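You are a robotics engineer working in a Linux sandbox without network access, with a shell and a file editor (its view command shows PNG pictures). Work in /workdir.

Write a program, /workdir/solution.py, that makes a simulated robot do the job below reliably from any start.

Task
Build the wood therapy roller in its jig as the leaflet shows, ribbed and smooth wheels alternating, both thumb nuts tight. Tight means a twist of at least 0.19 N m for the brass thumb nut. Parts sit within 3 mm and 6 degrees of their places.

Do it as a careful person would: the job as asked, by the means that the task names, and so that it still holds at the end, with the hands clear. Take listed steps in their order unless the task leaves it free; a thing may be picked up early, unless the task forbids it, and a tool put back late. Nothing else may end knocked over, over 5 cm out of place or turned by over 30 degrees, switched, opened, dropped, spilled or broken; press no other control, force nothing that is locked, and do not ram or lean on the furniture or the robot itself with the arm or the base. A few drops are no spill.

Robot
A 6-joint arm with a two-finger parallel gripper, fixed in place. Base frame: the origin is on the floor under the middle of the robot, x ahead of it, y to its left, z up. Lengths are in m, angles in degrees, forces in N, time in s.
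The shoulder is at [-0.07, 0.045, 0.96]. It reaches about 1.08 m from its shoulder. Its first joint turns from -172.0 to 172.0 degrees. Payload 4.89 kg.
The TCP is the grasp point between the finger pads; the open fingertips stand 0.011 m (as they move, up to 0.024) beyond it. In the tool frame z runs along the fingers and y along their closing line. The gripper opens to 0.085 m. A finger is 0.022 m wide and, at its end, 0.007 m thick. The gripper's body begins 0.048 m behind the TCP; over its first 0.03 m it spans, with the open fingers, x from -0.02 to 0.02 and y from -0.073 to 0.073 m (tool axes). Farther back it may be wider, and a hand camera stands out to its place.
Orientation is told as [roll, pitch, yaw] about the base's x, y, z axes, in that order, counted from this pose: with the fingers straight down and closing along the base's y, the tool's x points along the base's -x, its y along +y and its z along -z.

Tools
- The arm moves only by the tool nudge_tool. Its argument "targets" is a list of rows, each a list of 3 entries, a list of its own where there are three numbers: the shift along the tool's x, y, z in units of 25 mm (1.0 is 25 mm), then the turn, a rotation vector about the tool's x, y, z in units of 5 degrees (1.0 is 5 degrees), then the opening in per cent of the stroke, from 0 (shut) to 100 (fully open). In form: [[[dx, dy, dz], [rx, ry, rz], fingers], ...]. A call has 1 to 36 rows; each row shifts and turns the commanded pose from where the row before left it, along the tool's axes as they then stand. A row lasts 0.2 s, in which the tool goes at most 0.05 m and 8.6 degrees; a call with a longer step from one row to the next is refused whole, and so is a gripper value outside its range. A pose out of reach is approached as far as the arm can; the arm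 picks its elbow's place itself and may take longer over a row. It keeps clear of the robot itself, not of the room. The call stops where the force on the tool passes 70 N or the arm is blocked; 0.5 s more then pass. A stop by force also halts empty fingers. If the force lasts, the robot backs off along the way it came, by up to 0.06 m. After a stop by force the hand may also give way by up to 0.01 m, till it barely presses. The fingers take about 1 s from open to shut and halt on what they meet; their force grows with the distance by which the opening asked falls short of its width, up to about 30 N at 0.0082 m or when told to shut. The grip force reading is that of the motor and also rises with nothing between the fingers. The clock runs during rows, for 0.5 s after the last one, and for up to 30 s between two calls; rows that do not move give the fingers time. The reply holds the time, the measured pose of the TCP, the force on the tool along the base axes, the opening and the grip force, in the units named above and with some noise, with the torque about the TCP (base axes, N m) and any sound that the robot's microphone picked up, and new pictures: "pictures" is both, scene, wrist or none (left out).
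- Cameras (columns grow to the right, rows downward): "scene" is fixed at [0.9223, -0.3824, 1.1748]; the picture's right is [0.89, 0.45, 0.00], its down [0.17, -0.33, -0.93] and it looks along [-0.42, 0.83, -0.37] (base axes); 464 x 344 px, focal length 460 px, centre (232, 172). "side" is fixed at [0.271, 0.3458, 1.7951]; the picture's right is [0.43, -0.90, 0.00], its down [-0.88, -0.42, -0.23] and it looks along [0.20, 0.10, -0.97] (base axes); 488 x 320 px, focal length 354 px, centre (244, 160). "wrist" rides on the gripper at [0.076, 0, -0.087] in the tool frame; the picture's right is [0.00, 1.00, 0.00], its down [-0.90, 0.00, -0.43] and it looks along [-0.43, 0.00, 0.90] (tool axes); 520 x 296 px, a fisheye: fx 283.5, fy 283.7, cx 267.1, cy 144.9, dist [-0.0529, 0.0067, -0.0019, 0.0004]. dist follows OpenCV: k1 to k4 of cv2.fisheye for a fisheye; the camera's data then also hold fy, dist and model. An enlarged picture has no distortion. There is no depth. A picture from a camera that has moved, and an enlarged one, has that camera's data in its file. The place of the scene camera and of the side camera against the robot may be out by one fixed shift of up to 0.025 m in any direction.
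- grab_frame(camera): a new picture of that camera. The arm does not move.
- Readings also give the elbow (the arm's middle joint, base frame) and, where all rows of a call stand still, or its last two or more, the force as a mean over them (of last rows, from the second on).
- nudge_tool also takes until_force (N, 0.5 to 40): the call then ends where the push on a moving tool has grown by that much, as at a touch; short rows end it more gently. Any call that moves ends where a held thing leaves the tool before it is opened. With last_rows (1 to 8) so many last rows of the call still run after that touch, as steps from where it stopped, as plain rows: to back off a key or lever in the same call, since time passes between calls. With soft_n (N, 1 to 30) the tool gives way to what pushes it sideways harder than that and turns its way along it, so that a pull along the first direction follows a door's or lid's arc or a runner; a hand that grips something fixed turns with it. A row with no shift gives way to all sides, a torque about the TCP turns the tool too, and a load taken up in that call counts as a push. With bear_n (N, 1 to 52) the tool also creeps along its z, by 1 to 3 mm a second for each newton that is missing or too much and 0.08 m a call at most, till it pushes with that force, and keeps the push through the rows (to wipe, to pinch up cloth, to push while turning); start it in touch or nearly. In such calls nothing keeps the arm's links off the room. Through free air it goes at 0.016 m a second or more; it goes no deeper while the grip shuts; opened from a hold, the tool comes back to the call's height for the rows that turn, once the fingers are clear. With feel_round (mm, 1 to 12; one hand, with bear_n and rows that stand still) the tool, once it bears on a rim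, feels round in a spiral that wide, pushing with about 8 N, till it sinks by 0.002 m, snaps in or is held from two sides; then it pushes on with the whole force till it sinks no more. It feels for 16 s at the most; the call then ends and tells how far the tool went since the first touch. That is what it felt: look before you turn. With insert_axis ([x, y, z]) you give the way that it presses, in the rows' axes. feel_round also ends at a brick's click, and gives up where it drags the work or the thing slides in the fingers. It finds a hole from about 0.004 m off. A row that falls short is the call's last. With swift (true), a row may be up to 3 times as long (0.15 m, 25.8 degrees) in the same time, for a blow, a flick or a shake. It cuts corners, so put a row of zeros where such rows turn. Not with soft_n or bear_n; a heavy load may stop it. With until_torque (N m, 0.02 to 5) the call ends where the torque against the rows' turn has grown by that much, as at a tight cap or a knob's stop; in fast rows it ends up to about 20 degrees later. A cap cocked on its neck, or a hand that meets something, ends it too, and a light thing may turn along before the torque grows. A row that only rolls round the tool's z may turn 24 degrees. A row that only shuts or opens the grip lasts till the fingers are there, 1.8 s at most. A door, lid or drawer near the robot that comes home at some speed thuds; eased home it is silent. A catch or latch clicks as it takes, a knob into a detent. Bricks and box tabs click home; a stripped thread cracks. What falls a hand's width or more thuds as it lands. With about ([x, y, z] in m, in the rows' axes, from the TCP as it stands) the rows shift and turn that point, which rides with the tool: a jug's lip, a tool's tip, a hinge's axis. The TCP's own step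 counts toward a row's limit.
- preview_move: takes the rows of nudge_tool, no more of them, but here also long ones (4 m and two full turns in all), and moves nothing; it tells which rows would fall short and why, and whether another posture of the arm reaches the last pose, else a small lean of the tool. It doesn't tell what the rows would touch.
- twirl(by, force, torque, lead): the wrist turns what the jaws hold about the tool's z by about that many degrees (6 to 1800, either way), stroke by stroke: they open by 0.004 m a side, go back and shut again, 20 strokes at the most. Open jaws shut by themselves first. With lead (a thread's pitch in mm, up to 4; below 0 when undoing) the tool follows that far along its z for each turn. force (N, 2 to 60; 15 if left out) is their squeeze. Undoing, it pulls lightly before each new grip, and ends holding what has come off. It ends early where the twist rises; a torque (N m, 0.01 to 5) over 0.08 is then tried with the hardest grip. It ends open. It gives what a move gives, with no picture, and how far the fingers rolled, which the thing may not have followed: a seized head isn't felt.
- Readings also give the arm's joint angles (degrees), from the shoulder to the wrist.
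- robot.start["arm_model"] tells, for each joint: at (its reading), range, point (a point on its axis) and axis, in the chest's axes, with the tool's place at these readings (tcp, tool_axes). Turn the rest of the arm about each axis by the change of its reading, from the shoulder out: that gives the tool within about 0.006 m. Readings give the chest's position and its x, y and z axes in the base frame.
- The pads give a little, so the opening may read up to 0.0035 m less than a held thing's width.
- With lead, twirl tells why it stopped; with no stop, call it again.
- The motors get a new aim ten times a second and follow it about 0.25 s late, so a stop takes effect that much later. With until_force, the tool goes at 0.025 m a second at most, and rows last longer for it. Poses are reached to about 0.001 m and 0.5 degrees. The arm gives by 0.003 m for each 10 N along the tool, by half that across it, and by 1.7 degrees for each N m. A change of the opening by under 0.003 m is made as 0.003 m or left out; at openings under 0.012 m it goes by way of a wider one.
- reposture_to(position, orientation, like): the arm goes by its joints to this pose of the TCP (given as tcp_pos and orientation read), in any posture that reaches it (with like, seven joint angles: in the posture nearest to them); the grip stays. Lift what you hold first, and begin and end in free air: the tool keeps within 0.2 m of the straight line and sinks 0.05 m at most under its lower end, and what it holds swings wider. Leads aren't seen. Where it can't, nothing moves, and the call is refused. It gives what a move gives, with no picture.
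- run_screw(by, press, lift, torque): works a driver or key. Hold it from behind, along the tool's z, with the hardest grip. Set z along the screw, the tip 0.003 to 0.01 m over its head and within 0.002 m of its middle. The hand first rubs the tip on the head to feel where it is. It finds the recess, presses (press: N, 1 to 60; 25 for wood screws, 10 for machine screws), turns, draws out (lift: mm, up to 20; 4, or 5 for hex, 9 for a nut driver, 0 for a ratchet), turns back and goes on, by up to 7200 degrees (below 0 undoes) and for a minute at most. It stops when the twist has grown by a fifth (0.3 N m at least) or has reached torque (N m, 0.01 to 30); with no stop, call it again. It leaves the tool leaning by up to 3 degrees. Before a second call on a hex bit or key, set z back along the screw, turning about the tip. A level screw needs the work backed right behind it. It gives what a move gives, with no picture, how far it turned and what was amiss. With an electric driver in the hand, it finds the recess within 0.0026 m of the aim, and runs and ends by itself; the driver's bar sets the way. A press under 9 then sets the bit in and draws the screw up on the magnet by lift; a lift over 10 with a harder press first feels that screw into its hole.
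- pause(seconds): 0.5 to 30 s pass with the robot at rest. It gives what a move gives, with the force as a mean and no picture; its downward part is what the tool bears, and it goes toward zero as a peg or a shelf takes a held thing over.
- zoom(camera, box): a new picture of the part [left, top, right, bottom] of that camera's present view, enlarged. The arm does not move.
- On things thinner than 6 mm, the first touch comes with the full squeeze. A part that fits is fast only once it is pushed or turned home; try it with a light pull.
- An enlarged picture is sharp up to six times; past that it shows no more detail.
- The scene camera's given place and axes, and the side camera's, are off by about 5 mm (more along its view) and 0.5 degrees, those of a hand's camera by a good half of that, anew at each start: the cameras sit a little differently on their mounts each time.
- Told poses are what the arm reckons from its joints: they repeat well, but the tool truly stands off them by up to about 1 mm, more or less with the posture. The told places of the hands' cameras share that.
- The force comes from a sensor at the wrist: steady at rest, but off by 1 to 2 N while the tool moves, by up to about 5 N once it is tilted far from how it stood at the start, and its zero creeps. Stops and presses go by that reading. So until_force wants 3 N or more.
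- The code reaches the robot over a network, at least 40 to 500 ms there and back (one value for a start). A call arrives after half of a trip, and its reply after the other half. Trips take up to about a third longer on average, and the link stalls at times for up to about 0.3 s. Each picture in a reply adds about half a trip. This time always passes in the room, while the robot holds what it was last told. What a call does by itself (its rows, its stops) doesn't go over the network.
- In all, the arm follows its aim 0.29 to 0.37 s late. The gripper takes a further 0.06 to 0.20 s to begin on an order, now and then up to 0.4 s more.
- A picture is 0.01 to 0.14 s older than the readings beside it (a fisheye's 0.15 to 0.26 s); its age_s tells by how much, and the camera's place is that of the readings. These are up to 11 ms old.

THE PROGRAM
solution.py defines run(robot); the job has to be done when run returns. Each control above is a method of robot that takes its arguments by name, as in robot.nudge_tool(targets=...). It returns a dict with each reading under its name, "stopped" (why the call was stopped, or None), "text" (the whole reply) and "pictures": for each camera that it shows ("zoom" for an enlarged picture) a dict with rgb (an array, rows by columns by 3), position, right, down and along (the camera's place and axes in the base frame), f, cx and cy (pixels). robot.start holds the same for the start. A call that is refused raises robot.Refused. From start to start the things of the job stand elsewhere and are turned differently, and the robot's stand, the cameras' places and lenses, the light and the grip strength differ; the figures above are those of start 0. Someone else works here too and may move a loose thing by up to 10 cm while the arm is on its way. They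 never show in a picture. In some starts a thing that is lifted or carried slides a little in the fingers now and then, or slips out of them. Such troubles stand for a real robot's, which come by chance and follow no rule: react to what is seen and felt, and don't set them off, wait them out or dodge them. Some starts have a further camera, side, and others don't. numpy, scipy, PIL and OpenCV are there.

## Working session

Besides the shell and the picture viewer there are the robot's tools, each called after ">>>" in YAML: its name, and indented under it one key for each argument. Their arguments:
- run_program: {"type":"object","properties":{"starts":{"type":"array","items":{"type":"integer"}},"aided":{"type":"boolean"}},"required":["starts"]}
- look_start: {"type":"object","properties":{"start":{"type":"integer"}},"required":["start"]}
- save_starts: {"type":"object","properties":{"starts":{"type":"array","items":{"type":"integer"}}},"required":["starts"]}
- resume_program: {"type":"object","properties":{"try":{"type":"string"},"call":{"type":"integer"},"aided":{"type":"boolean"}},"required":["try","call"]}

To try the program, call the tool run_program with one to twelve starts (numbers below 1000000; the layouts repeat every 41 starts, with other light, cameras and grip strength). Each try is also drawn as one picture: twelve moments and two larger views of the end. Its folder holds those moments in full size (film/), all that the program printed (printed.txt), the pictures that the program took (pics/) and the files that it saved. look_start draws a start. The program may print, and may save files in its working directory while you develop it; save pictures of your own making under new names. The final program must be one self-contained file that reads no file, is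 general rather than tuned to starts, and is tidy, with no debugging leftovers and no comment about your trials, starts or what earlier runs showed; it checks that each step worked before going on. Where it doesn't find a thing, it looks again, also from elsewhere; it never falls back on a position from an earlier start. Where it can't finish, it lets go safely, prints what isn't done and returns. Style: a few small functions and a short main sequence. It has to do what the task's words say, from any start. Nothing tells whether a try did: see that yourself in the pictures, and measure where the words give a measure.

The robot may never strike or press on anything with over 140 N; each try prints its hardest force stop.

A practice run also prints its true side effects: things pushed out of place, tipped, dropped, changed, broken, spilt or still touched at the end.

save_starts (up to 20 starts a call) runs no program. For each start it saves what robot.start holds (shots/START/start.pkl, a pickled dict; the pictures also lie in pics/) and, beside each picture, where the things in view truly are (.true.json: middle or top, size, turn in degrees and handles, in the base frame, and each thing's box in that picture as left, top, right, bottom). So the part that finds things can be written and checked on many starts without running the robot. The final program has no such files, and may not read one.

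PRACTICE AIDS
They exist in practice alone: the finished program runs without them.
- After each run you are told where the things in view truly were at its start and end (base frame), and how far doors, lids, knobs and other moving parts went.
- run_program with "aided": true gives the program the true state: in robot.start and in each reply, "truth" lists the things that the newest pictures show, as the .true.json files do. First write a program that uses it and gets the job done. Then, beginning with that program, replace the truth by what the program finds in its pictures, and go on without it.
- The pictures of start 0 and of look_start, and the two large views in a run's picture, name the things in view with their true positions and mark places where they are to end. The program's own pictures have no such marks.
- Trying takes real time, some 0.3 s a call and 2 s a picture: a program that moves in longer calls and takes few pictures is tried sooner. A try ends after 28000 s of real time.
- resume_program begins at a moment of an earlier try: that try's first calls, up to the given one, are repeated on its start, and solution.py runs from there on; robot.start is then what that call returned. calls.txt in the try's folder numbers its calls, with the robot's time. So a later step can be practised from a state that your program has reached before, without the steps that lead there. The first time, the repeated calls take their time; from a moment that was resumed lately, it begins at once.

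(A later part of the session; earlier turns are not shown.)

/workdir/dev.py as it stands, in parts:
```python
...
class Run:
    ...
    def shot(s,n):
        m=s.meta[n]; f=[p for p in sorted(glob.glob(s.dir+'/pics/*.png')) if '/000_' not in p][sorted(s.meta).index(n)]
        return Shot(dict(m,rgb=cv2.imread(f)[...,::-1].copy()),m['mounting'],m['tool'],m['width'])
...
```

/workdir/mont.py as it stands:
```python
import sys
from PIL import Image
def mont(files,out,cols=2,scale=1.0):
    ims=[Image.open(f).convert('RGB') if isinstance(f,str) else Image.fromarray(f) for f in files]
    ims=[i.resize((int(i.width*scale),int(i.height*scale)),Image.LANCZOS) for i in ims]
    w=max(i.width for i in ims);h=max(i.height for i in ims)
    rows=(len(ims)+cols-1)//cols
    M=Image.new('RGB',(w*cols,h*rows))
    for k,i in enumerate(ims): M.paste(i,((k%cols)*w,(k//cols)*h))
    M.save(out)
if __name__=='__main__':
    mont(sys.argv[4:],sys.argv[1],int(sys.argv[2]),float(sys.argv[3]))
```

>>> run_program:
  starts: [4,5,7]
  aided: true

```text
start 4: the program ran to its end; ended at 496 s after 211 calls; force stops 0; side effects: none; picture: runs/023_start4/film.png
truly, at the start (base frame, m): roller jig middle [0.59, 0.382, 0.751], turned 22.0 degrees; roller frame middle [0.782, 0.225, 0.805], turned 38.0 degrees; side bar middle [0.822, 0.174, 0.751], turned 38.0 degrees; ribbed pale wheel middle [0.37, 0.554, 0.754], turned -45.0 degrees; smooth dark wheel middle [0.265, 0.554, 0.754], turned -45.0 degrees; ribbed pale wheel middle [0.422, 0.711, 0.754], turned -45.0 degrees; smooth dark wheel middle [0.422, 0.606, 0.754], turned -45.0 degrees; ribbed pale wheel middle [0.37, 0.449, 0.754], turned -45.0 degrees; smooth dark wheel middle [0.473, 0.644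, 0.754], turned -96.0 degrees; ribbed pale wheel middle [0.317, 0.501, 0.754], turned -45.0 degrees; smooth dark wheel middle [0.37, 0.658, 0.754], turned -45.0 degrees; ribbed pale wheel middle [0.474, 0.554, 0.754], turned -45.0 degrees; smooth dark wheel middle [0.327, 0.598, 0.754], turned 143.0 degrees; ribbed pale wheel middle [0.55, 0.724, 0.75], turned 144.0 degrees; smooth dark wheel middle [0.422, 0.501, 0.754], turned -45.0 degrees; brass thumb nut middle [0.825, 0.105, 0.751], turned -52.0 degrees
truly, at the end (base frame, m): roller jig middle [0.59, 0.382, 0.751], turned 22.0 degrees; roller frame middle [0.591, 0.382, 0.816], turned -158.0 degrees; side bar middle [0.813, 0.183, 0.751], turned 37.0 degrees; ribbed pale wheel middle [0.476, 0.401, 0.759], turned -104.0 degrees; smooth dark wheel middle [0.384, 0.52, 0.754], turned -115.0 degrees; ribbed pale wheel middle [0.422, 0.711, 0.754], turned -45.0 degrees; smooth dark wheel middle [0.422, 0.606, 0.754], turned -49.0 degrees; ribbed pale wheel middle [0.37, 0.449, 0.754], turned -42.0 degrees; smooth dark wheel middle [0.473, 0.644, 0.754], turned -96.0 degrees; ribbed pale wheel middle [0.418, 0.382, 0.75], turned -38.0 degrees; smooth dark wheel middle [0.37, 0.658, 0.754], turned -45.0 degrees; ribbed pale wheel middle [0.525, 0.486, 0.75], turned -174.0 degrees; smooth dark wheel middle [0.393, 0.475, 0.763], turned 54.0 degrees; ribbed pale wheel middle [0.55, 0.724, 0.75], turned 144.0 degrees; smooth dark wheel middle [0.444, 0.503, 0.754], turned -20.0 degrees; brass thumb nut middle [0.715, 0.199, 0.751], turned -120.0 degrees

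start 5: the program ran to its end; ended at 463 s after 207 calls; force stops 0; side effects: none; picture: runs/023_start5/film.png
truly, at the start (base frame, m): roller jig middle [0.603, 0.465, 0.751], turned -170.0 degrees; roller frame middle [0.809, 0.327, 0.805], turned 44.0 degrees; side bar middle [0.854, 0.28, 0.751], turned 44.0 degrees; ribbed pale wheel middle [0.405, 0.66, 0.754], turned -45.0 degrees; smooth dark wheel middle [0.301, 0.66, 0.754], turned -45.0 degrees; ribbed pale wheel middle [0.457, 0.817, 0.754], turned -45.0 degrees; smooth dark wheel middle [0.457, 0.712, 0.754], turned -45.0 degrees; ribbed pale wheel middle [0.386, 0.552, 0.754], turned -117.0 degrees; smooth dark wheel middle [0.572, 0.722, 0.754], turned -105.0 degrees; ribbed pale wheel middle [0.353, 0.607, 0.754], turned -45.0 degrees; smooth dark wheel middle [0.405, 0.764, 0.754], turned -45.0 degrees; ribbed pale wheel middle [0.51, 0.66, 0.754], turned -45.0 degrees; smooth dark wheel middle [0.353, 0.712, 0.754], turned -45.0 degrees; ribbed pale wheel middle [0.51, 0.764, 0.754], turned -45.0 degrees; smooth dark wheel middle [0.457, 0.607, 0.754], turned -45.0 degrees; brass thumb nut middle [0.864, 0.212, 0.751], turned -46.0 degrees
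truly, at the end (base frame, m): roller jig middle [0.603, 0.465, 0.751], turned -170.0 degrees; roller frame middle [0.603, 0.465, 0.816], turned -170.0 degrees; side bar middle [0.811, 0.312, 0.751], turned 37.0 degrees; ribbed pale wheel middle [0.405, 0.659, 0.754], turned -49.0 degrees; smooth dark wheel middle [0.463, 0.54, 0.759], turned -13.0 degrees; ribbed pale wheel middle [0.457, 0.817, 0.754], turned -45.0 degrees; smooth dark wheel middle [0.458, 0.712, 0.754], turned -45.0 degrees; ribbed pale wheel middle [0.387, 0.552, 0.754], turned -123.0 degrees; smooth dark wheel middle [0.572, 0.722, 0.754], turned -105.0 degrees; ribbed pale wheel middle [0.487, 0.506, 0.759], turned 90.0 degrees; smooth dark wheel middle [0.405, 0.764, 0.754], turned -45.0 degrees; ribbed pale wheel middle [0.558, 0.521, 0.758], turned 58.0 degrees; smooth dark wheel middle [0.354, 0.712, 0.754], turned -33.0 degrees; ribbed pale wheel middle [0.51, 0.764, 0.754], turned -45.0 degrees; smooth dark wheel middle [0.476, 0.582, 0.759], turned -75.0 degrees; brass thumb nut middle [0.864, 0.237, 0.751], turned 67.0 degrees

start 7: the program ran to its end; ended at 457 s after 241 calls; force stops 0; side effects: none; picture: runs/023_start7/film.png
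truly, at the start (base frame, m): roller jig middle [0.703, 0.354, 0.751], turned -124.0 degrees; roller frame middle [0.851, 0.216, 0.805], turned 50.0 degrees; side bar middle [0.901, 0.174, 0.751], turned 50.0 degrees; ribbed pale wheel middle [0.454, 0.561, 0.754], turned 134.0 degrees; smooth dark wheel middle [0.336, 0.554, 0.754], turned -45.0 degrees; ribbed pale wheel middle [0.493, 0.711, 0.754], turned -45.0 degrees; smooth dark wheel middle [0.543, 0.656, 0.754], turned 87.0 degrees; ribbed pale wheel middle [0.441, 0.449, 0.754], turned -45.0 degrees; smooth dark wheel middle [0.665, 0.574, 0.75], turned 21.0 degrees; ribbed pale wheel middle [0.388, 0.501, 0.754], turned -45.0 degrees; smooth dark wheel middle [0.441, 0.658, 0.754], turned -45.0 degrees; ribbed pale wheel middle [0.568, 0.582, 0.754], turned -54.0 degrees; smooth dark wheel middle [0.388, 0.606, 0.754], turned -45.0 degrees; ribbed pale wheel middle [0.594, 0.715, 0.75], turned -66.0 degrees; smooth dark wheel middle [0.493, 0.501, 0.754], turned -45.0 degrees; brass thumb nut middle [0.918, 0.108, 0.751], turned -40.0 degrees
truly, at the end (base frame, m): roller jig middle [0.703, 0.354, 0.751], turned -124.0 degrees; roller frame middle [0.703, 0.354, 0.816], turned 56.0 degrees; side bar middle [0.901, 0.174, 0.751], turned 50.0 degrees; ribbed pale wheel middle [0.452, 0.563, 0.754], turned 114.0 degrees; smooth dark wheel middle [0.426, 0.516, 0.754], turned -41.0 degrees; ribbed pale wheel middle [0.493, 0.711, 0.754], turned -45.0 degrees; smooth dark wheel middle [0.543, 0.656, 0.754], turned 87.0 degrees; ribbed pale wheel middle [0.6, 0.399, 0.75], turned -57.0 degrees; smooth dark wheel middle [0.665, 0.574, 0.75], turned 21.0 degrees; ribbed pale wheel middle [0.385, 0.499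, 0.754], turned -54.0 degrees; smooth dark wheel middle [0.503, 0.597, 0.754], turned -49.0 degrees; ribbed pale wheel middle [0.594, 0.529, 0.759], turned 128.0 degrees; smooth dark wheel middle [0.388, 0.606, 0.754], turned -53.0 degrees; ribbed pale wheel middle [0.594, 0.715, 0.75], turned -66.0 degrees; smooth dark wheel middle [0.497, 0.499, 0.754], turned -54.0 degrees; brass thumb nut middle [0.949, 0.155, 0.751], turned 178.0 degrees
```

```bash
cd /workdir && for d in runs/023_*; do echo == $d; grep "TEST" $d/log.txt | cut -c1-260; done; python - <<'E'
from dev import *
ims=[]
for r in ('023_start4','023_start5','023_start7'):
    R=Run(r); ns=sorted(R.meta)[-4:]; ims+=[R.shot(n).lens['rgb'] for n in ns[1:3]]
mont(ims,'tmp/a.png',2,1.3)
E
```

```text
== runs/023_start4
TEST ribbed wheel 0 13 [369. 450. 875.] []
TEST smooth wheel 7 16 [416. 464. 916.] [('smooth', [386, 517, 759], 156)]
TEST ribbed wheel 10 15 [552. 381. 911.] [('smooth', [386, 517, 759], 156)]
TEST smooth wheel 5 13 [496. 437. 916.] [('smooth', [386, 517, 759], 157), ('smooth', [455, 484, 760], 30)]
TEST ribbed wheel 12 22 [495. 439. 914.] [('ribbed', [476, 401, 759], 37)]
TEST smooth wheel 10 15 [553. 384. 913.] [('ribbed', [476, 401, 759], 37), ('smooth', [392, 476, 763], 137)]
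TEST ribbed wheel 11 17 [553. 399. 912.] [('ribbed', [476, 401, 759], 37), ('smooth', [392, 476, 763], 137)]
TEST smooth wheel 3 13 [454. 556. 918.] [('ribbed', [476, 401, 759], 37), ('smooth', [393, 475, 763], 139)]
TEST thumb nut 8 16 [657. 279. 914.] [('ribbed', [476, 401, 759], 37), ('smooth', [393, 475, 763], 139)]
TEST thumb nut 10 16 [614. 340. 912.] [('ribbed', [476, 401, 759], 37), ('smooth', [393, 475, 763], 139)]
TEST side bar 4 14 [749. 240. 917.] [('ribbed', [476, 401, 759], 37), ('smooth', [393, 475, 763], 139)]
== runs/023_start5
TEST ribbed wheel 5 13 [466. 513. 916.] []
TEST smooth wheel 10 16 [532. 494. 912.] [('smooth', [465, 542, 758], 41)]
TEST ribbed wheel 11 16 [566. 469. 912.] [('smooth', [465, 543, 759], 44), ('ribbed', [487, 507, 759], 146)]
TEST smooth wheel 7 23 [496. 560. 918.] [('smooth', [463, 540, 759], 42), ('ribbed', [487, 506, 759], 145), ('smooth', [476, 582, 759], 22)]
TEST ribbed wheel 1 14 [405. 659. 905.] [('smooth', [463, 540, 759], 42), ('ribbed', [487, 506, 759], 145), ('smooth', [476, 582, 759], 22)]
TEST smooth wheel 4 20 [391. 667. 918.] [('smooth', [463, 540, 759], 42), ('ribbed', [487, 506, 759], 145), ('smooth', [476, 582, 759], 22)]
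TEST ribbed wheel 9 13 [578. 460. 911.] [('smooth', [463, 540, 759], 42), ('ribbed', [487, 506, 759], 145), ('ribbed', [558, 521, 758], 148), ('smooth', [476, 582, 759], 22)]
TEST smooth wheel 0 14 [457. 712. 875.] [('smooth', [463, 540, 759], 42), ('ribbed', [487, 506, 759], 145), ('ribbed', [558, 521, 758], 148), ('smooth', [476, 582, 759], 22)]
TEST thumb nut 4 17 [821. 249. 918.] [('smooth', [463, 540, 759], 42), ('ribbed', [487, 506, 759], 145), ('ribbed', [558, 521, 758], 148), ('smooth', [476, 582, 759], 22)]
TEST thumb nut 1 16 [920. 268. 920.] [('smooth', [463, 540, 759], 42), ('ribbed', [487, 506, 759], 145), ('ribbed', [558, 521, 758], 148), ('smooth', [476, 582, 759], 22)]
TEST side bar 6 15 [743. 361. 916.] [('smooth', [463, 540, 759], 42), ('ribbed', [487, 506, 759], 145), ('ribbed', [558, 521, 758], 148), ('smooth', [476, 582, 759], 22)]
== runs/023_start7
TEST ribbed wheel 10 15 [701. 380. 911.] []
TEST smooth wheel 8 18 [526. 465. 916.] []
TEST ribbed wheel 2 16 [387. 500. 920.] []
TEST smooth wheel 4 17 [545. 473. 918.] []
TEST ribbed wheel 4 16 [498. 531. 919.] []
TEST smooth wheel 0 18 [389. 607. 876.] []
TEST ribbed wheel 8 17 [651. 468. 916.] [('ribbed', [594, 529, 759], 147)]
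TEST smooth wheel 6 16 [565. 532. 917.] [('ribbed', [594, 529, 759], 147)]
TEST thumb nut 6 17 [848. 200. 917.] [('ribbed', [594, 529, 759], 147)]
TEST thumb nut 2 16 [908. 120. 920.] [('ribbed', [594, 529, 759], 147)]
TEST skip the hand met something beside a part
```

View /workdir/tmp/a.png

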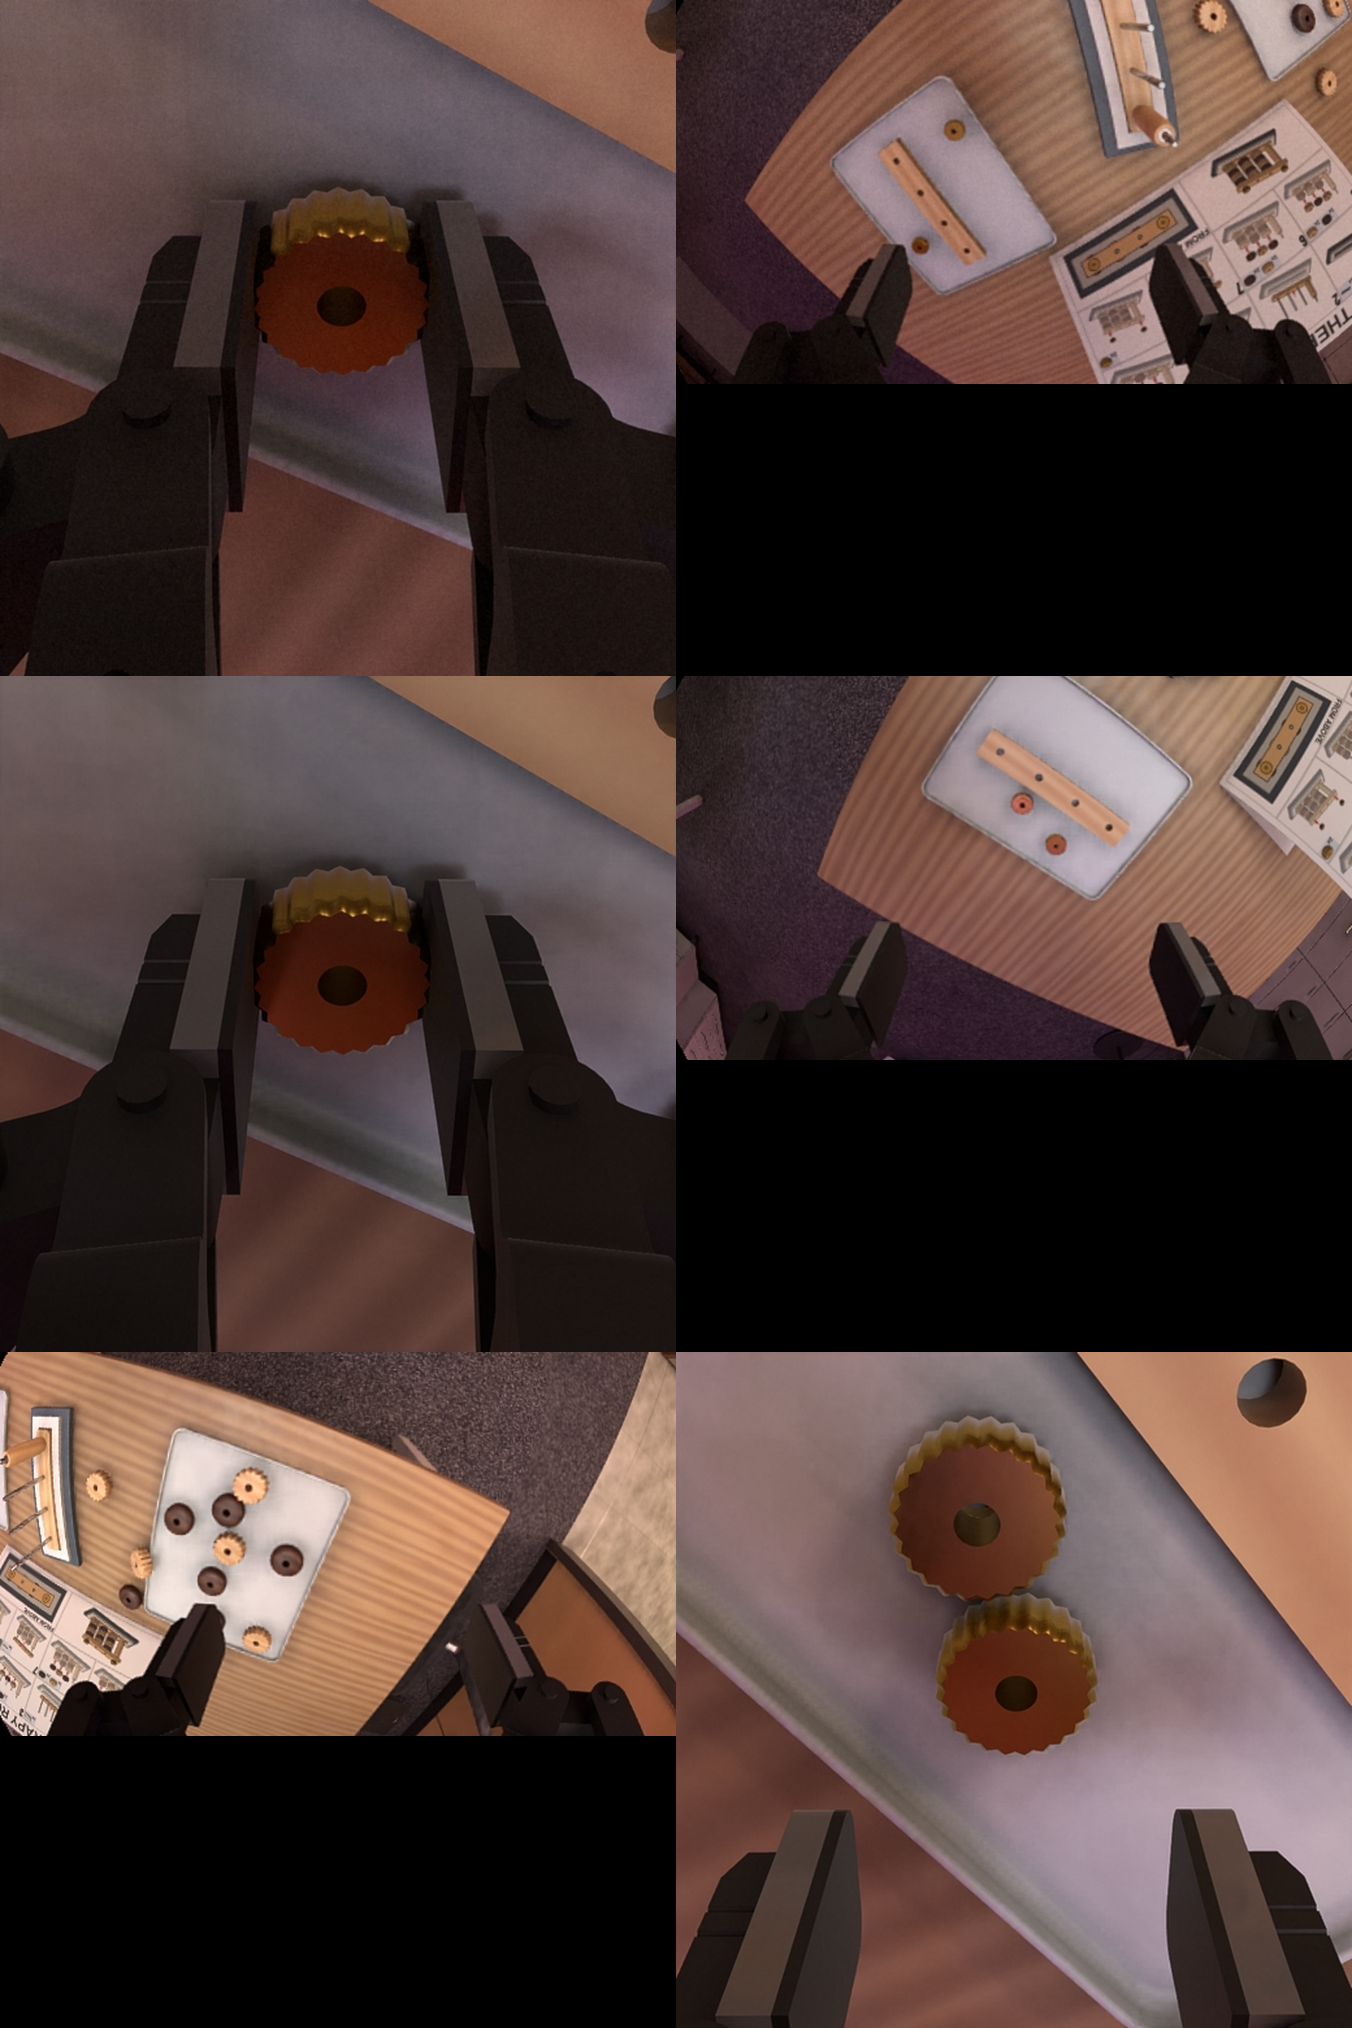

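```bash
cd /workdir && wc -l src/* && cat src/a_head.py src/b_models.py src/c_vision.py
```

```text
   78 src/a_head.py
  104 src/b_models.py
  235 src/c_vision.py
  131 src/d_arm.py
  476 src/e_job.py
 1024 total
"""Builds the wood therapy roller in its jig: frame, four layers of wheels, side bar, thumb nuts.

Every part is found with the wrist camera by matching its edges to a model of its shape. The
camera's mounting is calibrated on the jig, and each carried part is measured again in the
fingers just before it goes into its place.
"""
from contextlib import suppress
from dataclasses import dataclass
from itertools import product

import cv2
import numpy as np
from numpy.linalg import inv, norm
from scipy.ndimage import maximum_filter
from scipy.optimize import least_squares
from scipy.spatial.transform import Rotation, Slerp

# The bench and the parts, in metres. A part's origin is the middle of its underside.
BENCH, TRAY, TRAY_RIM = 0.740, 0.744, 0.752
JIG_FLOOR, JIG_RIM = 0.015, 0.023
BAR_LENGTH, BAR_WIDTH, BAR_HEIGHT = 0.200, 0.034, 0.014
ROD_X = (-0.078, -0.026, 0.026, 0.078)          # the first rod carries the handle
ROD_TOP = (0.121, 0.108, 0.108, 0.121)
HANDLE_TOP = 0.0945
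WHEEL_RADIUS, WHEEL_HEIGHT = 0.022, 0.020
NUT_RADIUS, NUT_HEIGHT = 0.013, 0.015

UP = np.array([0.0, 0.0, 1.0])


class Failed(Exception):
    """A step went wrong, and is worth another try."""


class Hopeless(Exception):
    """The job cannot be finished."""


# ---------------------------------------------------------------- geometry

def heading(yaw):
    return np.array([np.cos(np.radians(yaw)), np.sin(np.radians(yaw)), 0.0])


def nearest(angle, to, period=360):
    return (angle - to + period / 2) % period - period / 2 + to


def placed(position, yaw=0.0):
    """The 4 x 4 pose of an upright part."""
    pose = np.eye(4)
    pose[:3, :3] = Rotation.from_euler("z", yaw, degrees=True).as_matrix()
    pose[:3, 3] = position
    return pose


def changed(pose, step):
    """The pose shifted by step[:3] and turned by step[3:] (radians), in its own axes."""
    delta = np.eye(4)
    delta[:3, :3] = Rotation.from_rotvec(step[3:6]).as_matrix()
    delta[:3, 3] = step[:3]
    return pose @ delta


def raised(pose, height):
    return placed(height * UP) @ pose


def carry(pose, points):
    return np.asarray(points) @ pose[:3, :3].T + pose[:3, 3]


def yaw_of(pose):
    return np.degrees(np.arctan2(pose[1, 0], pose[0, 0]))


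def tilt_of(pose):
    return np.degrees(np.arccos(np.clip(pose[2, 2], -1, 1)))


# ---------------------------------------------------------------- shapes
# A shape gives, for an eye in the part's axes, rows of: a point of an edge, the edge's direction
# (the part lies to its left), and how the log colour inside exceeds that outside (zero: any way).

BRIGHT, WOOD, ANY = np.full(3, 0.58), np.array([1.4, 0.0, -1.4]), np.zeros(3)


def edge(points, direction, look):
    return np.hstack(np.broadcast_arrays(points, direction, look))


def circle(x, z, radius, look, count=32):
    outward = np.array([heading(a) for a in np.arange(count) * 360 / count])
    return edge([x, 0, z] + radius * outward, np.cross(UP, outward), look)


def outline(length, width, top, look, eye=None, rounding=0.0):
    """A box's upper edges; seen from an eye, the foot of each side that faces it instead."""
    rows = []
    for side in range(4):
        outward, along = heading(90 * side), heading(90 * side + 90)
        depth, span = (length, width) if side % 2 == 0 else (width, length)
        middle = outward * depth / 2 + top * UP
        if eye is not None:
            ahead, height = (eye - middle) @ outward, eye[2] - top
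            normal = (outward * height - UP * ahead) / np.hypot(ahead, height)
            middle[2] = rounding if ahead > 0 else top - rounding
            middle += rounding * (normal - outward)
        steps = np.linspace(-1, 1, int(span / 0.006) + 4)[:, None] * (span / 2 - 0.003 - 2 * rounding)
        rows.append(edge(middle + steps * along, along, look))
    return np.vstack(rows)


def flanks(x, bottom, top, radius, look, eye):
    """The two sides of an upright rod."""
    across = np.cross(UP, eye - [x, 0, 0])
    across /= max(norm(across), 1e-9)
    axis = [x, 0, 0] + np.linspace(bottom, top, 4 + int((top - bottom) / 0.007))[:, None] * UP
    return np.vstack([edge(axis + side * radius * across, side * UP, look) for side in (1, -1)])


def jig_shape(eye=None):
    return np.vstack([outline(0.236, 0.068, JIG_RIM, BRIGHT), outline(0.202, 0.036, JIG_RIM, -BRIGHT)])


def holes_shape(eye=None):
    return np.vstack([circle(x, BAR_HEIGHT, 0.0046, -BRIGHT, 24) for x in ROD_X])


def bar_shape(eye=None):
    return np.vstack([outline(BAR_LENGTH, BAR_WIDTH, BAR_HEIGHT, ANY, eye), holes_shape()])


def wooden_base_shape(eye=None):
    return outline(BAR_LENGTH, BAR_WIDTH, BAR_HEIGHT, WOOD, eye, 0.0025)


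def base_shape(eye=None):
    return outline(BAR_LENGTH, BAR_WIDTH, BAR_HEIGHT, ANY, eye, 0.0025)


def stud_shape(eye, x=0.0):
    return np.vstack([circle(x, ROD_TOP[0], 0.0021, ANY, 12), flanks(x, 0.110, 0.120, 0.0029, ANY, eye)])


def tips_shape(eye):
    return np.vstack([*(stud_shape(eye, x) for x in ROD_X[::3]), *(circle(x, ROD_TOP[1], 0.0028, ANY, 12) for x in ROD_X[1:3])])


def uprights_shape(eye):
    rods = [flanks(x, 0.022, 0.104, 0.004, ANY, eye) for x in ROD_X[1:]]
    handle = [flanks(ROD_X[0], 0.035, 0.076, 0.014, ANY, eye), circle(ROD_X[0], HANDLE_TOP, 0.0066, ANY, 16)]
    return np.vstack([tips_shape(eye), *rods, *handle])


def frame_shape(eye):
    return np.vstack([base_shape(eye), uprights_shape(eye)])


def bore_shape(eye=None):
    return circle(0, WHEEL_HEIGHT, 0.0045, -BRIGHT, 48)


def smooth_shape(eye=None):
    """The silhouette of a wheel with a rounded rim; without an eye, its widest circle."""
    rows = circle(0, WHEEL_HEIGHT / 2, 0.0215, -BRIGHT, 48)
    if eye is not None:
        outward, rim = np.cross(rows[:, 3:6], UP), np.array([0.005, 0.005, 0.010])
        cores = rows[:, :3] - rim * outward
        normals = np.cross(rows[:, 3:6], eye - cores) * rim
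        rows[:, :3] = cores + rim * normals / norm(normals, axis=1, keepdims=True)
        rows[:, 3:6] = np.roll(rows[:, :3], -1, 0) - np.roll(rows[:, :3], 1, 0)
    return rows


def wheel_shape(eye=None):
    rims = [circle(0, WHEEL_HEIGHT, radius, ANY, 16) for radius in (0.019, 0.0205, 0.022)]
    return np.vstack([bore_shape(), *rims])


def nut_shape(eye=None):
    return np.vstack([circle(0, NUT_HEIGHT, 0.00325, ANY), circle(0, NUT_HEIGHT, 0.0119, ANY, 48)])


# ---------------------------------------------------------------- seeing

def sample(image, pixels):
    flat = pixels.reshape(pixels.shape[0], -1, 2).astype(np.float32)
    return cv2.remap(image, flat[..., 0], flat[..., 1], cv2.INTER_LINEAR).reshape(*pixels.shape[:-1], -1)


def camera_pose(picture):
    pose = np.eye(4)
    pose[:3] = np.column_stack([picture[key] for key in ("right", "down", "along", "position")])
    return pose


def project(lens, camera, points):
    x, y, z = np.moveaxis((points - camera[:3, 3]) @ camera[:3, :3], -1, 0)
    scale = 1 / np.maximum(z, 1e-3)
    if "dist" in lens:
        radius = np.maximum(np.hypot(x, y), 1e-9)
        angle = np.arctan2(radius, z)
        scale = angle * np.polyval([*lens["dist"][::-1], 1], angle ** 2) / radius
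    return np.stack([lens["f"] * x * scale + lens["cx"] - 0.5,
                     lens.get("fy", lens["f"]) * y * scale + lens["cy"] - 0.5], -1)


class Shot:
    """A wrist picture, with the camera's corrected pose and a mask of what the fingers leave free."""

    def __init__(self, picture, mounting, tool, width):
        self.lens, self.tool = picture, tool
        self.mount(mounting)
        self.colour = cv2.GaussianBlur(np.log(picture["rgb"].astype(np.float32) + 12), (0, 0), 0.9)
        self.free = np.zeros(self.colour.shape[:2], np.float32)
        self.free[3:-3, 3:-3] = 1
        gap, tip = width / 2 - 0.001, finger_length(width)
        for side in (1, -1):
            self.hide(tool, (-0.013, 0.013), (side * gap, side * (gap + 0.011)), (-0.02, tip + 0.001))
            self.hide(tool, (-0.017, 0.017), (side * gap, side * (gap + 0.034)), (-0.05, tip - 0.034))

    def hide(self, pose, *spans):
        """Masks what lies behind a box, given by its spans along the pose's axes."""
        corners = self.project(carry(pose, list(product(*spans))))
        cv2.fillConvexPoly(self.free, cv2.convexHull(np.round(corners).astype(np.int32)), 0)

    def mount(self, mounting):
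        self.pose = changed(camera_pose(self.lens), mounting)

    def project(self, points):
        return project(self.lens, self.pose, points)

    def colour_at(self, points):
        return sample(self.colour, self.project(points))

    def sees(self, points):
        return sample(self.free, self.project(points))[..., 0] > 0.99


def finger_length(width):
    """How far the fingertips stand beyond the TCP at this opening."""
    return np.sqrt(0.057 ** 2 - (width / 2 - 0.005) ** 2) - 0.0328


def grid(centre, half, step, z):
    offsets = np.arange(-round(half / step), round(half / step) + 1) * step
    x, y = np.meshgrid(centre[0] + offsets, centre[1] + offsets)
    return np.stack([x, y, np.full_like(x, z)], -1)


def slopes(shot, points, step):
    """The colour's slopes along x and y over a level grid of points, zero where it is hidden."""
    pixels = shot.project(points)
    middle = len(points) // 2
    spacing = norm(pixels[middle, middle + 1] - pixels[middle, middle])
    source = cv2.GaussianBlur(shot.colour, (0, 0), spacing / 2) if spacing > 1.5 else shot.colour
    flat = sample(source, pixels)
    free = cv2.erode((sample(shot.free, pixels)[..., 0] > 0.99).astype(np.float32), np.ones((3, 3)))
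    return [cv2.Sobel(flat, -1, *axis) * free[..., None] / 4 for axis in ((1, 0), (0, 1))], free


def scan(shots, shape, floor, centre, half, step, yaws=(0,), count=1, apart=0.03):
    """The best places (score, pose) of a flat shape on a part that stands at the height floor."""
    rows = shape()
    look = rows[np.abs(rows[:, 6]).argmax(), 6:]
    sign = np.sign(rows[:, 6:] @ look)
    points = grid(centre, half, step, floor + rows[0, 2])
    fields, seen = 0, 0
    for shot in shots:
        (gx, gy), free = slopes(shot, points, step)
        power = (gx ** 2 + gy ** 2).sum(2) + 0.15 ** 2
        size = np.sqrt((gx @ look) ** 2 + (gy @ look) ** 2 + 0.12 ** 2)
        fields = fields + np.array([(gx ** 2 - gy ** 2).sum(2) / power, 2 * (gx * gy).sum(2) / power,
                                    gx @ look / size, gy @ look / size], np.float32)
        seen = seen + free
    fields /= np.maximum(seen, 1)
    span = int(norm(rows[:, :2], axis=1).max() / step) + 2
    best, turn = np.full(points.shape[:2], -1.0), np.zeros(points.shape[:2])
    for yaw in yaws:
        cells = np.round(carry(placed([0, 0, 0], yaw), rows[:, :3]) / step).astype(int) + span
        inward = np.arctan2(rows[:, 4], rows[:, 3]) + np.radians(yaw + 90)
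        weights = [(sign == 0) * np.cos(2 * inward), (sign == 0) * np.sin(2 * inward),
                   sign * np.cos(inward), sign * np.sin(inward)]
        score = 0
        for field, weight in zip(fields, weights):
            if weight.any():
                kernel = np.zeros((2 * span + 1,) * 2, np.float32)
                np.add.at(kernel, (cells[:, 1], cells[:, 0]), weight / len(rows))
                score = score + cv2.filter2D(field, -1, kernel, borderType=cv2.BORDER_CONSTANT)
        turn[score > best] = yaw
        best = np.maximum(best, score)
    peaks = np.argwhere((best == maximum_filter(best, int(apart / step) * 2 + 1)) & (best > 0.05))
    peaks = sorted(map(tuple, peaks), key=lambda cell: -best[cell])[:count]
    return [(best[cell], placed([*points[cell][:2], floor], turn[cell])) for cell in peaks]


def find_edges(shot, shape, pose, reach):
    """Looks across the shape's edges in the picture, as far as reach (m).

    Gives the model points that found an edge, those edges' pixels and normals, the size of a pixel
    at each, and how many points were in view.
    """
    rows = shape(carry(inv(pose), shot.pose[:3, 3]))
    rows = rows[shot.sees(carry(pose, rows[:, :3]))]
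    if not len(rows):
        return np.zeros((0, 3)), np.zeros((0, 2)), np.zeros((0, 2)), np.zeros(0), 0
    points = carry(pose, rows[:, :3])
    pixels = shot.project(points)
    along = shot.project(carry(pose, rows[:, :3] + 1e-4 * rows[:, 3:6])) - pixels
    normals = along[:, ::-1] * [-1, 1] / norm(along, axis=1, keepdims=True)
    size = norm(points - shot.pose[:3, 3], axis=1) / shot.lens["f"]
    limit = max(reach / np.median(size), 1.5)
    offsets = np.arange(-np.ceil(limit) - 1.5, np.ceil(limit) + 1.6, 0.5)
    profile = sample(shot.colour, pixels[:, None] + offsets[:, None] * normals[:, None])
    fall, offsets = profile[:, :-4] - profile[:, 4:], offsets[2:-2]
    strength = np.where(rows[:, 6:7] != 0, np.einsum("nkc,nc->nk", fall, rows[:, 6:]), norm(fall, axis=2))
    before, here, after = strength[:, :-2], strength[:, 1:-1], strength[:, 2:]
    merit = np.sqrt(np.maximum(here, 0)) * np.exp(-0.5 * (offsets[1:-1] / limit) ** 2)
    merit *= (here >= before) & (here >= after) & (here > 0.07)
    cell = np.arange(len(rows)), merit.argmax(1)
    bend = np.minimum(before[cell] - 2 * here[cell] + after[cell], -1e-6)
    offset = offsets[1:-1][cell[1]] + 0.25 * (before[cell] - after[cell]) / bend
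    hit = merit[cell] > 0
    return rows[hit, :3], (pixels + offset[:, None] * normals)[hit], normals[hit], size[hit], len(rows)


def misfit(shot, pose, edges):
    points, pixels, normals, size, _ = edges
    return ((shot.project(carry(pose, points)) - pixels) * normals).sum(1) * size


def fit(shots, shape, pose, spread, reach=0.003, mounting=None):
    """Refines a pose on the shape's edges; gives the pose and the share of its edges that are there.

    spread tells how far the pose may be off: x, y, z in mm, then three turns in degrees. With
    mounting, that array is refined as well, in place.
    """
    spread = np.array([*spread, *([4, 4, 5, 0.4, 0.4, 0.4] if mounting is not None else [])], float)
    spread *= np.resize([1e-3] * 3 + [np.pi / 180] * 3, len(spread))

    def guess(x):
        if mounting is not None:
            mounting[:] = (x * spread)[6:]
            for shot in shots:
                shot.mount(mounting)
        return changed(pose, x * spread)

    x = np.zeros(len(spread))
    for reach in np.geomspace(reach, 0.0006, 4):
        found = [find_edges(shot, shape, guess(x), reach) for shot in shots]
        scales = [np.maximum(reach / 4, edges[3] / 2) for edges in found]

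        def errors(x):
            now = guess(x)
            gaps = np.concatenate([misfit(s, now, e) / scale for s, e, scale in zip(shots, found, scales)])
            return np.concatenate([np.sign(gaps) * np.sqrt(np.log1p(gaps ** 2)), x])

        x = least_squares(errors, x, max_nfev=12).x
    best = guess(x)
    close = sum((np.abs(misfit(s, best, e)) < np.maximum(0.0004, 0.7 * e[3])).sum() for s, e in zip(shots, found))
    return best, close / max(sum(edges[4] for edges in found), len(shape(np.ones(3))) * 0.4)


def best_fit(shots, shape, guesses, spread, reach):
    return max((fit(shots, shape, guess, spread, reach) for guess in guesses), key=lambda found: found[1])


def ring(part, height, radius, count=32):
    return carry(part, circle(0, height, radius, ANY, count)[:, :3])


def colours(shots, points):
    """The log colours at these points, from each shot that shows nearly all of them."""
    return [shot.colour_at(points) for shot in shots if shot.sees(points).mean() > 0.8]


def paleness(shots, wheel):
    rings = colours(shots, ring(wheel, 0.019, 0.012))
    return np.median(rings) if rings else 0.0


def warmth(colour):
    """How far red outweighs blue: much on wood, hardly on the trays and on the jig's rim."""
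    return colour[..., 0] - colour[..., 2]


def ribbing(shots, wheel):
    """How strongly the colour round a wheel's rim swings with its sixteen ribs."""
    rims = np.array([ring(wheel, 0.016, radius, 96) for radius in (0.018, 0.0205)])
    swings = [norm(np.fft.rfft(seen, axis=1)[:, 16], axis=1).max() / 48 for seen in colours(shots, rims)]
    return max(swings, default=0.0)


def clutter(shots, part, width, yaws):
    """For each yaw of the hand, how much there is to see where its fingers would come down."""
    step, totals = 0.001, np.zeros(len(yaws))
    points = grid(part[:2, 3], width / 2 + 0.03, step, TRAY_RIM)
    offsets = points - part[:3, 3]
    for shot in shots:
        (gx, gy), free = slopes(shot, points, step)
        edges = np.clip(np.sqrt(gx ** 2 + gy ** 2).max(2) - 0.06, 0, 0.2)
        for k, yaw in enumerate(yaws):
            along, across = np.abs(offsets @ heading(yaw)), np.abs(offsets @ heading(yaw + 90)) - width / 2
            totals[k] += edges[(along < 0.016) & (across > 0.005) & (across < 0.021)].sum()
    return totals / len(shots)


def off_ground(shots, part, yaws, span, height, wooden):
    """For each yaw of the hand, how much of the room on its fingers' sides is not seen to be over the
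    ground that the part lies on, be that the tray or the bench. span is counted from the part's middle."""
    patch = [[x, y, 0] for x in np.linspace(-0.013, 0.013, 9) for y in np.linspace(*span, 9)]
    points = np.array([[carry(placed([*part[:2, 3], height], yaw + side), patch) for side in (0, 180)] for yaw in yaws])
    on_bench = part[2, 3] < (BENCH + TRAY) / 2
    seen = np.array([shot.sees(points) for shot in shots])
    alike = np.array([(warmth(shot.colour_at(points)) > wooden) == on_bench for shot in shots])
    return ((seen.any(0) & ~(seen & alike).any(0)).mean(2) ** 2).sum(1)
```

```bash
cd /workdir && cat src/d_arm.py; cat build.sh
```

```text
# ---------------------------------------------------------------- the arm

CLEAR = 0.92        # with the TCP this high, the hand and what it carries pass over the rods
STROKE = 0.085


def hand(position, yaw, lean=0.0):
    """A pose of the tool: fingers down, leaning toward the heading yaw, the camera behind them."""
    return changed(placed(position, yaw), [0, 0, 0, 0, np.radians(180 - lean), 0])


class Arm:
    """Moves the tool between poses and takes pictures; held is a carried part's pose in the tool."""

    def __init__(self, robot):
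        self.robot, self.opening, self.mounting = robot, STROKE, np.zeros(6)
        self.held, self.held_width = None, 0.0
        self.read(robot.start)
        self.pivot = np.array([*robot.start["arm_model"]["point"][0][:2], 0.0])
        self.lens = robot.start["pictures"]["wrist"]
        self.eye = inv(self.tool) @ camera_pose(self.lens)

    def read(self, reply):
        self.reply, self.width = reply, reply["grip_width"]
        self.tool = placed(reply["tcp_pos"])
        self.tool[:3, :3] = Rotation.from_euler("xyz", reply["orientation"], degrees=True).as_matrix() * [-1, 1, -1]
        if self.held is not None and self.width < self.held_width - 0.007:
            self.held = None
            raise Failed("it slipped out of the fingers")

    def azimuth(self, pose):
        x, y, _ = pose[:3, 3] - self.pivot
        return np.degrees(np.arctan2(y, x))

    def distance(self, pose):
        return norm((pose[:3, 3] - self.pivot)[:2])

    def outward(self, pose, by):
        return placed(by * heading(self.azimuth(pose))) @ pose

    def row(self, shift=(0, 0, 0), turn=(0, 0, 0)):
        return [[float(v) / 0.025 for v in shift], [float(v) / 5 for v in turn], 100 * self.opening / STROKE]

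    def path(self, start, goal, step=0.04, turn=7.5):
        """Rows from pose to pose that begin and end gently and keep the last joint within its range."""
        yaws = [nearest(yaw_of(pose) + 180, self.azimuth(pose) - 9) for pose in (start, goal)]
        leans = Rotation.from_matrix([(placed(0, -yaw) @ pose)[:3, :3] for yaw, pose in zip(yaws, (start, goal))])
        shift = goal[:3, 3] - start[:3, 3]
        angle = abs(yaws[1] - yaws[0]) + np.degrees((leans[0].inv() * leans[1]).magnitude())
        count = int(np.ceil(max(norm(shift) / step, angle / turn, 0.1)))
        shares = [1.0] if count == 1 else [*(np.arange(count) + 0.5) / count, 1.0]
        rows, last = [], start
        for share, lean in zip(shares, Slerp([0, 1], leans)(shares).as_matrix()):
            pose = placed(start[:3, 3] + share * shift, yaws[0] + share * (yaws[1] - yaws[0]))
            pose[:3, :3] = pose[:3, :3] @ lean
            delta, last = inv(last) @ pose, pose
            rows.append(self.row(delta[:3, 3], Rotation.from_matrix(delta[:3, :3]).as_rotvec(degrees=True)))
        return rows

    def reaches(self, pose):
        if self.distance(pose) < 0.85:
            return True
        rows = self.path(self.tool, self.outward(pose, -0.1), 1, 90)
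        rows += self.path(self.outward(pose, -0.1), self.outward(pose, 0.002), 1, 90)
        return "every row is in reach" in self.robot.preview_move(targets=rows)["text"]

    def leaning(self, pose):
        """The pose, leaned outward about the fingertips as far as it takes to be within reach."""
        tips = placed(carry(pose, [0, 0, 0.024]), self.azimuth(pose))
        for lean in (0, 1.5, 3, 5, 8, 12, 18):
            leaned = changed(tips, [0, 0, 0, 0, -np.radians(lean), 0]) @ inv(tips) @ pose
            if self.reaches(leaned):
                return leaned
        raise Failed("a place is out of reach")

    def move(self, *goals, step=0.04, **options):
        """Goes through these poses; tells whether it got there without a stop."""
        rows = [row for start, goal in zip((self.tool, *goals), goals) for row in self.path(start, goal, step)]
        rows.append(self.row())
        for first in range(0, len(rows), 36):
            self.read(self.robot.nudge_tool(targets=rows[first:first + 36], **options))
            if self.reply["stopped"]:
                return False
        return True

    def ease(self, goal, force=5):
        """Goes slowly and stops at a touch; tells whether it got there."""
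        return self.move(goal, step=0.01, until_force=force)

    def above(self, pose):
        """The pose drawn back along the fingers until they are clear of everything."""
        return self.leaning(changed(pose, [0, 0, max(CLEAR - pose[2, 3], 0) / pose[2, 2], 0, 0, 0]))

    def travel(self, goal, opening=None):
        """Goes up, across and down; empty fingers take the opening once they are up."""
        way = [self.above(goal), goal] if goal[2, 3] < CLEAR else [goal]
        arrived = self.tool[2, 3] > CLEAR - 0.005 or self.move(self.above(self.tool))
        self.opening = self.opening if opening is None else opening
        if not (arrived and self.move(*way)):
            raise Failed("the arm met something on its way")

    def grip(self, opening):
        self.held, self.opening = None, min(opening, STROKE)
        self.read(self.robot.nudge_tool(targets=[self.row()]))

    def shot(self, reply):
        picture = next(iter(reply["pictures"].values()))
        return Shot(picture, self.mounting, camera_pose(picture) @ inv(self.eye), self.width)

    def snap(self):
        return self.shot(self.robot.grab_frame(camera="wrist"))

    def zoom(self, point, radius):
        camera = changed(self.tool @ self.eye, self.mounting)
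        size = np.array(self.lens["rgb"].shape[1::-1])
        middle = np.clip(project(self.lens, camera, point), 20, size - 20)
        half = min(self.lens["f"] * radius / norm(point - camera[:3, 3]), 145)
        box = np.clip([middle - half, middle + half], 0, size).astype(int).ravel().tolist()
        return self.shot(self.robot.zoom(camera="wrist", box=box))

    def view(self, point, radius, yaw, height=CLEAR, angle=18):
        """Goes to look down at a point, at this angle from the vertical, and takes a close picture."""
        back = (height - self.eye[2, 3] - point[2]) * np.tan(np.radians(angle)) - self.eye[0, 3]
        place = [point[0], point[1], height] - back * heading(yaw)
        pose = hand(place, yaw)
        while not self.reaches(pose):
            pose = self.outward(pose, -0.015)
        self.travel(pose, STROKE)
        return self.zoom(point, radius)
#!/bin/bash
cd /workdir
if [ "$1" = final ]; then cat src/[a-z]_*.py > solution.py; else cat src/[a-z]_*.py $1 devhook.py > solution.py; fi
python -m py_compile solution.py && wc -l solution.py
```

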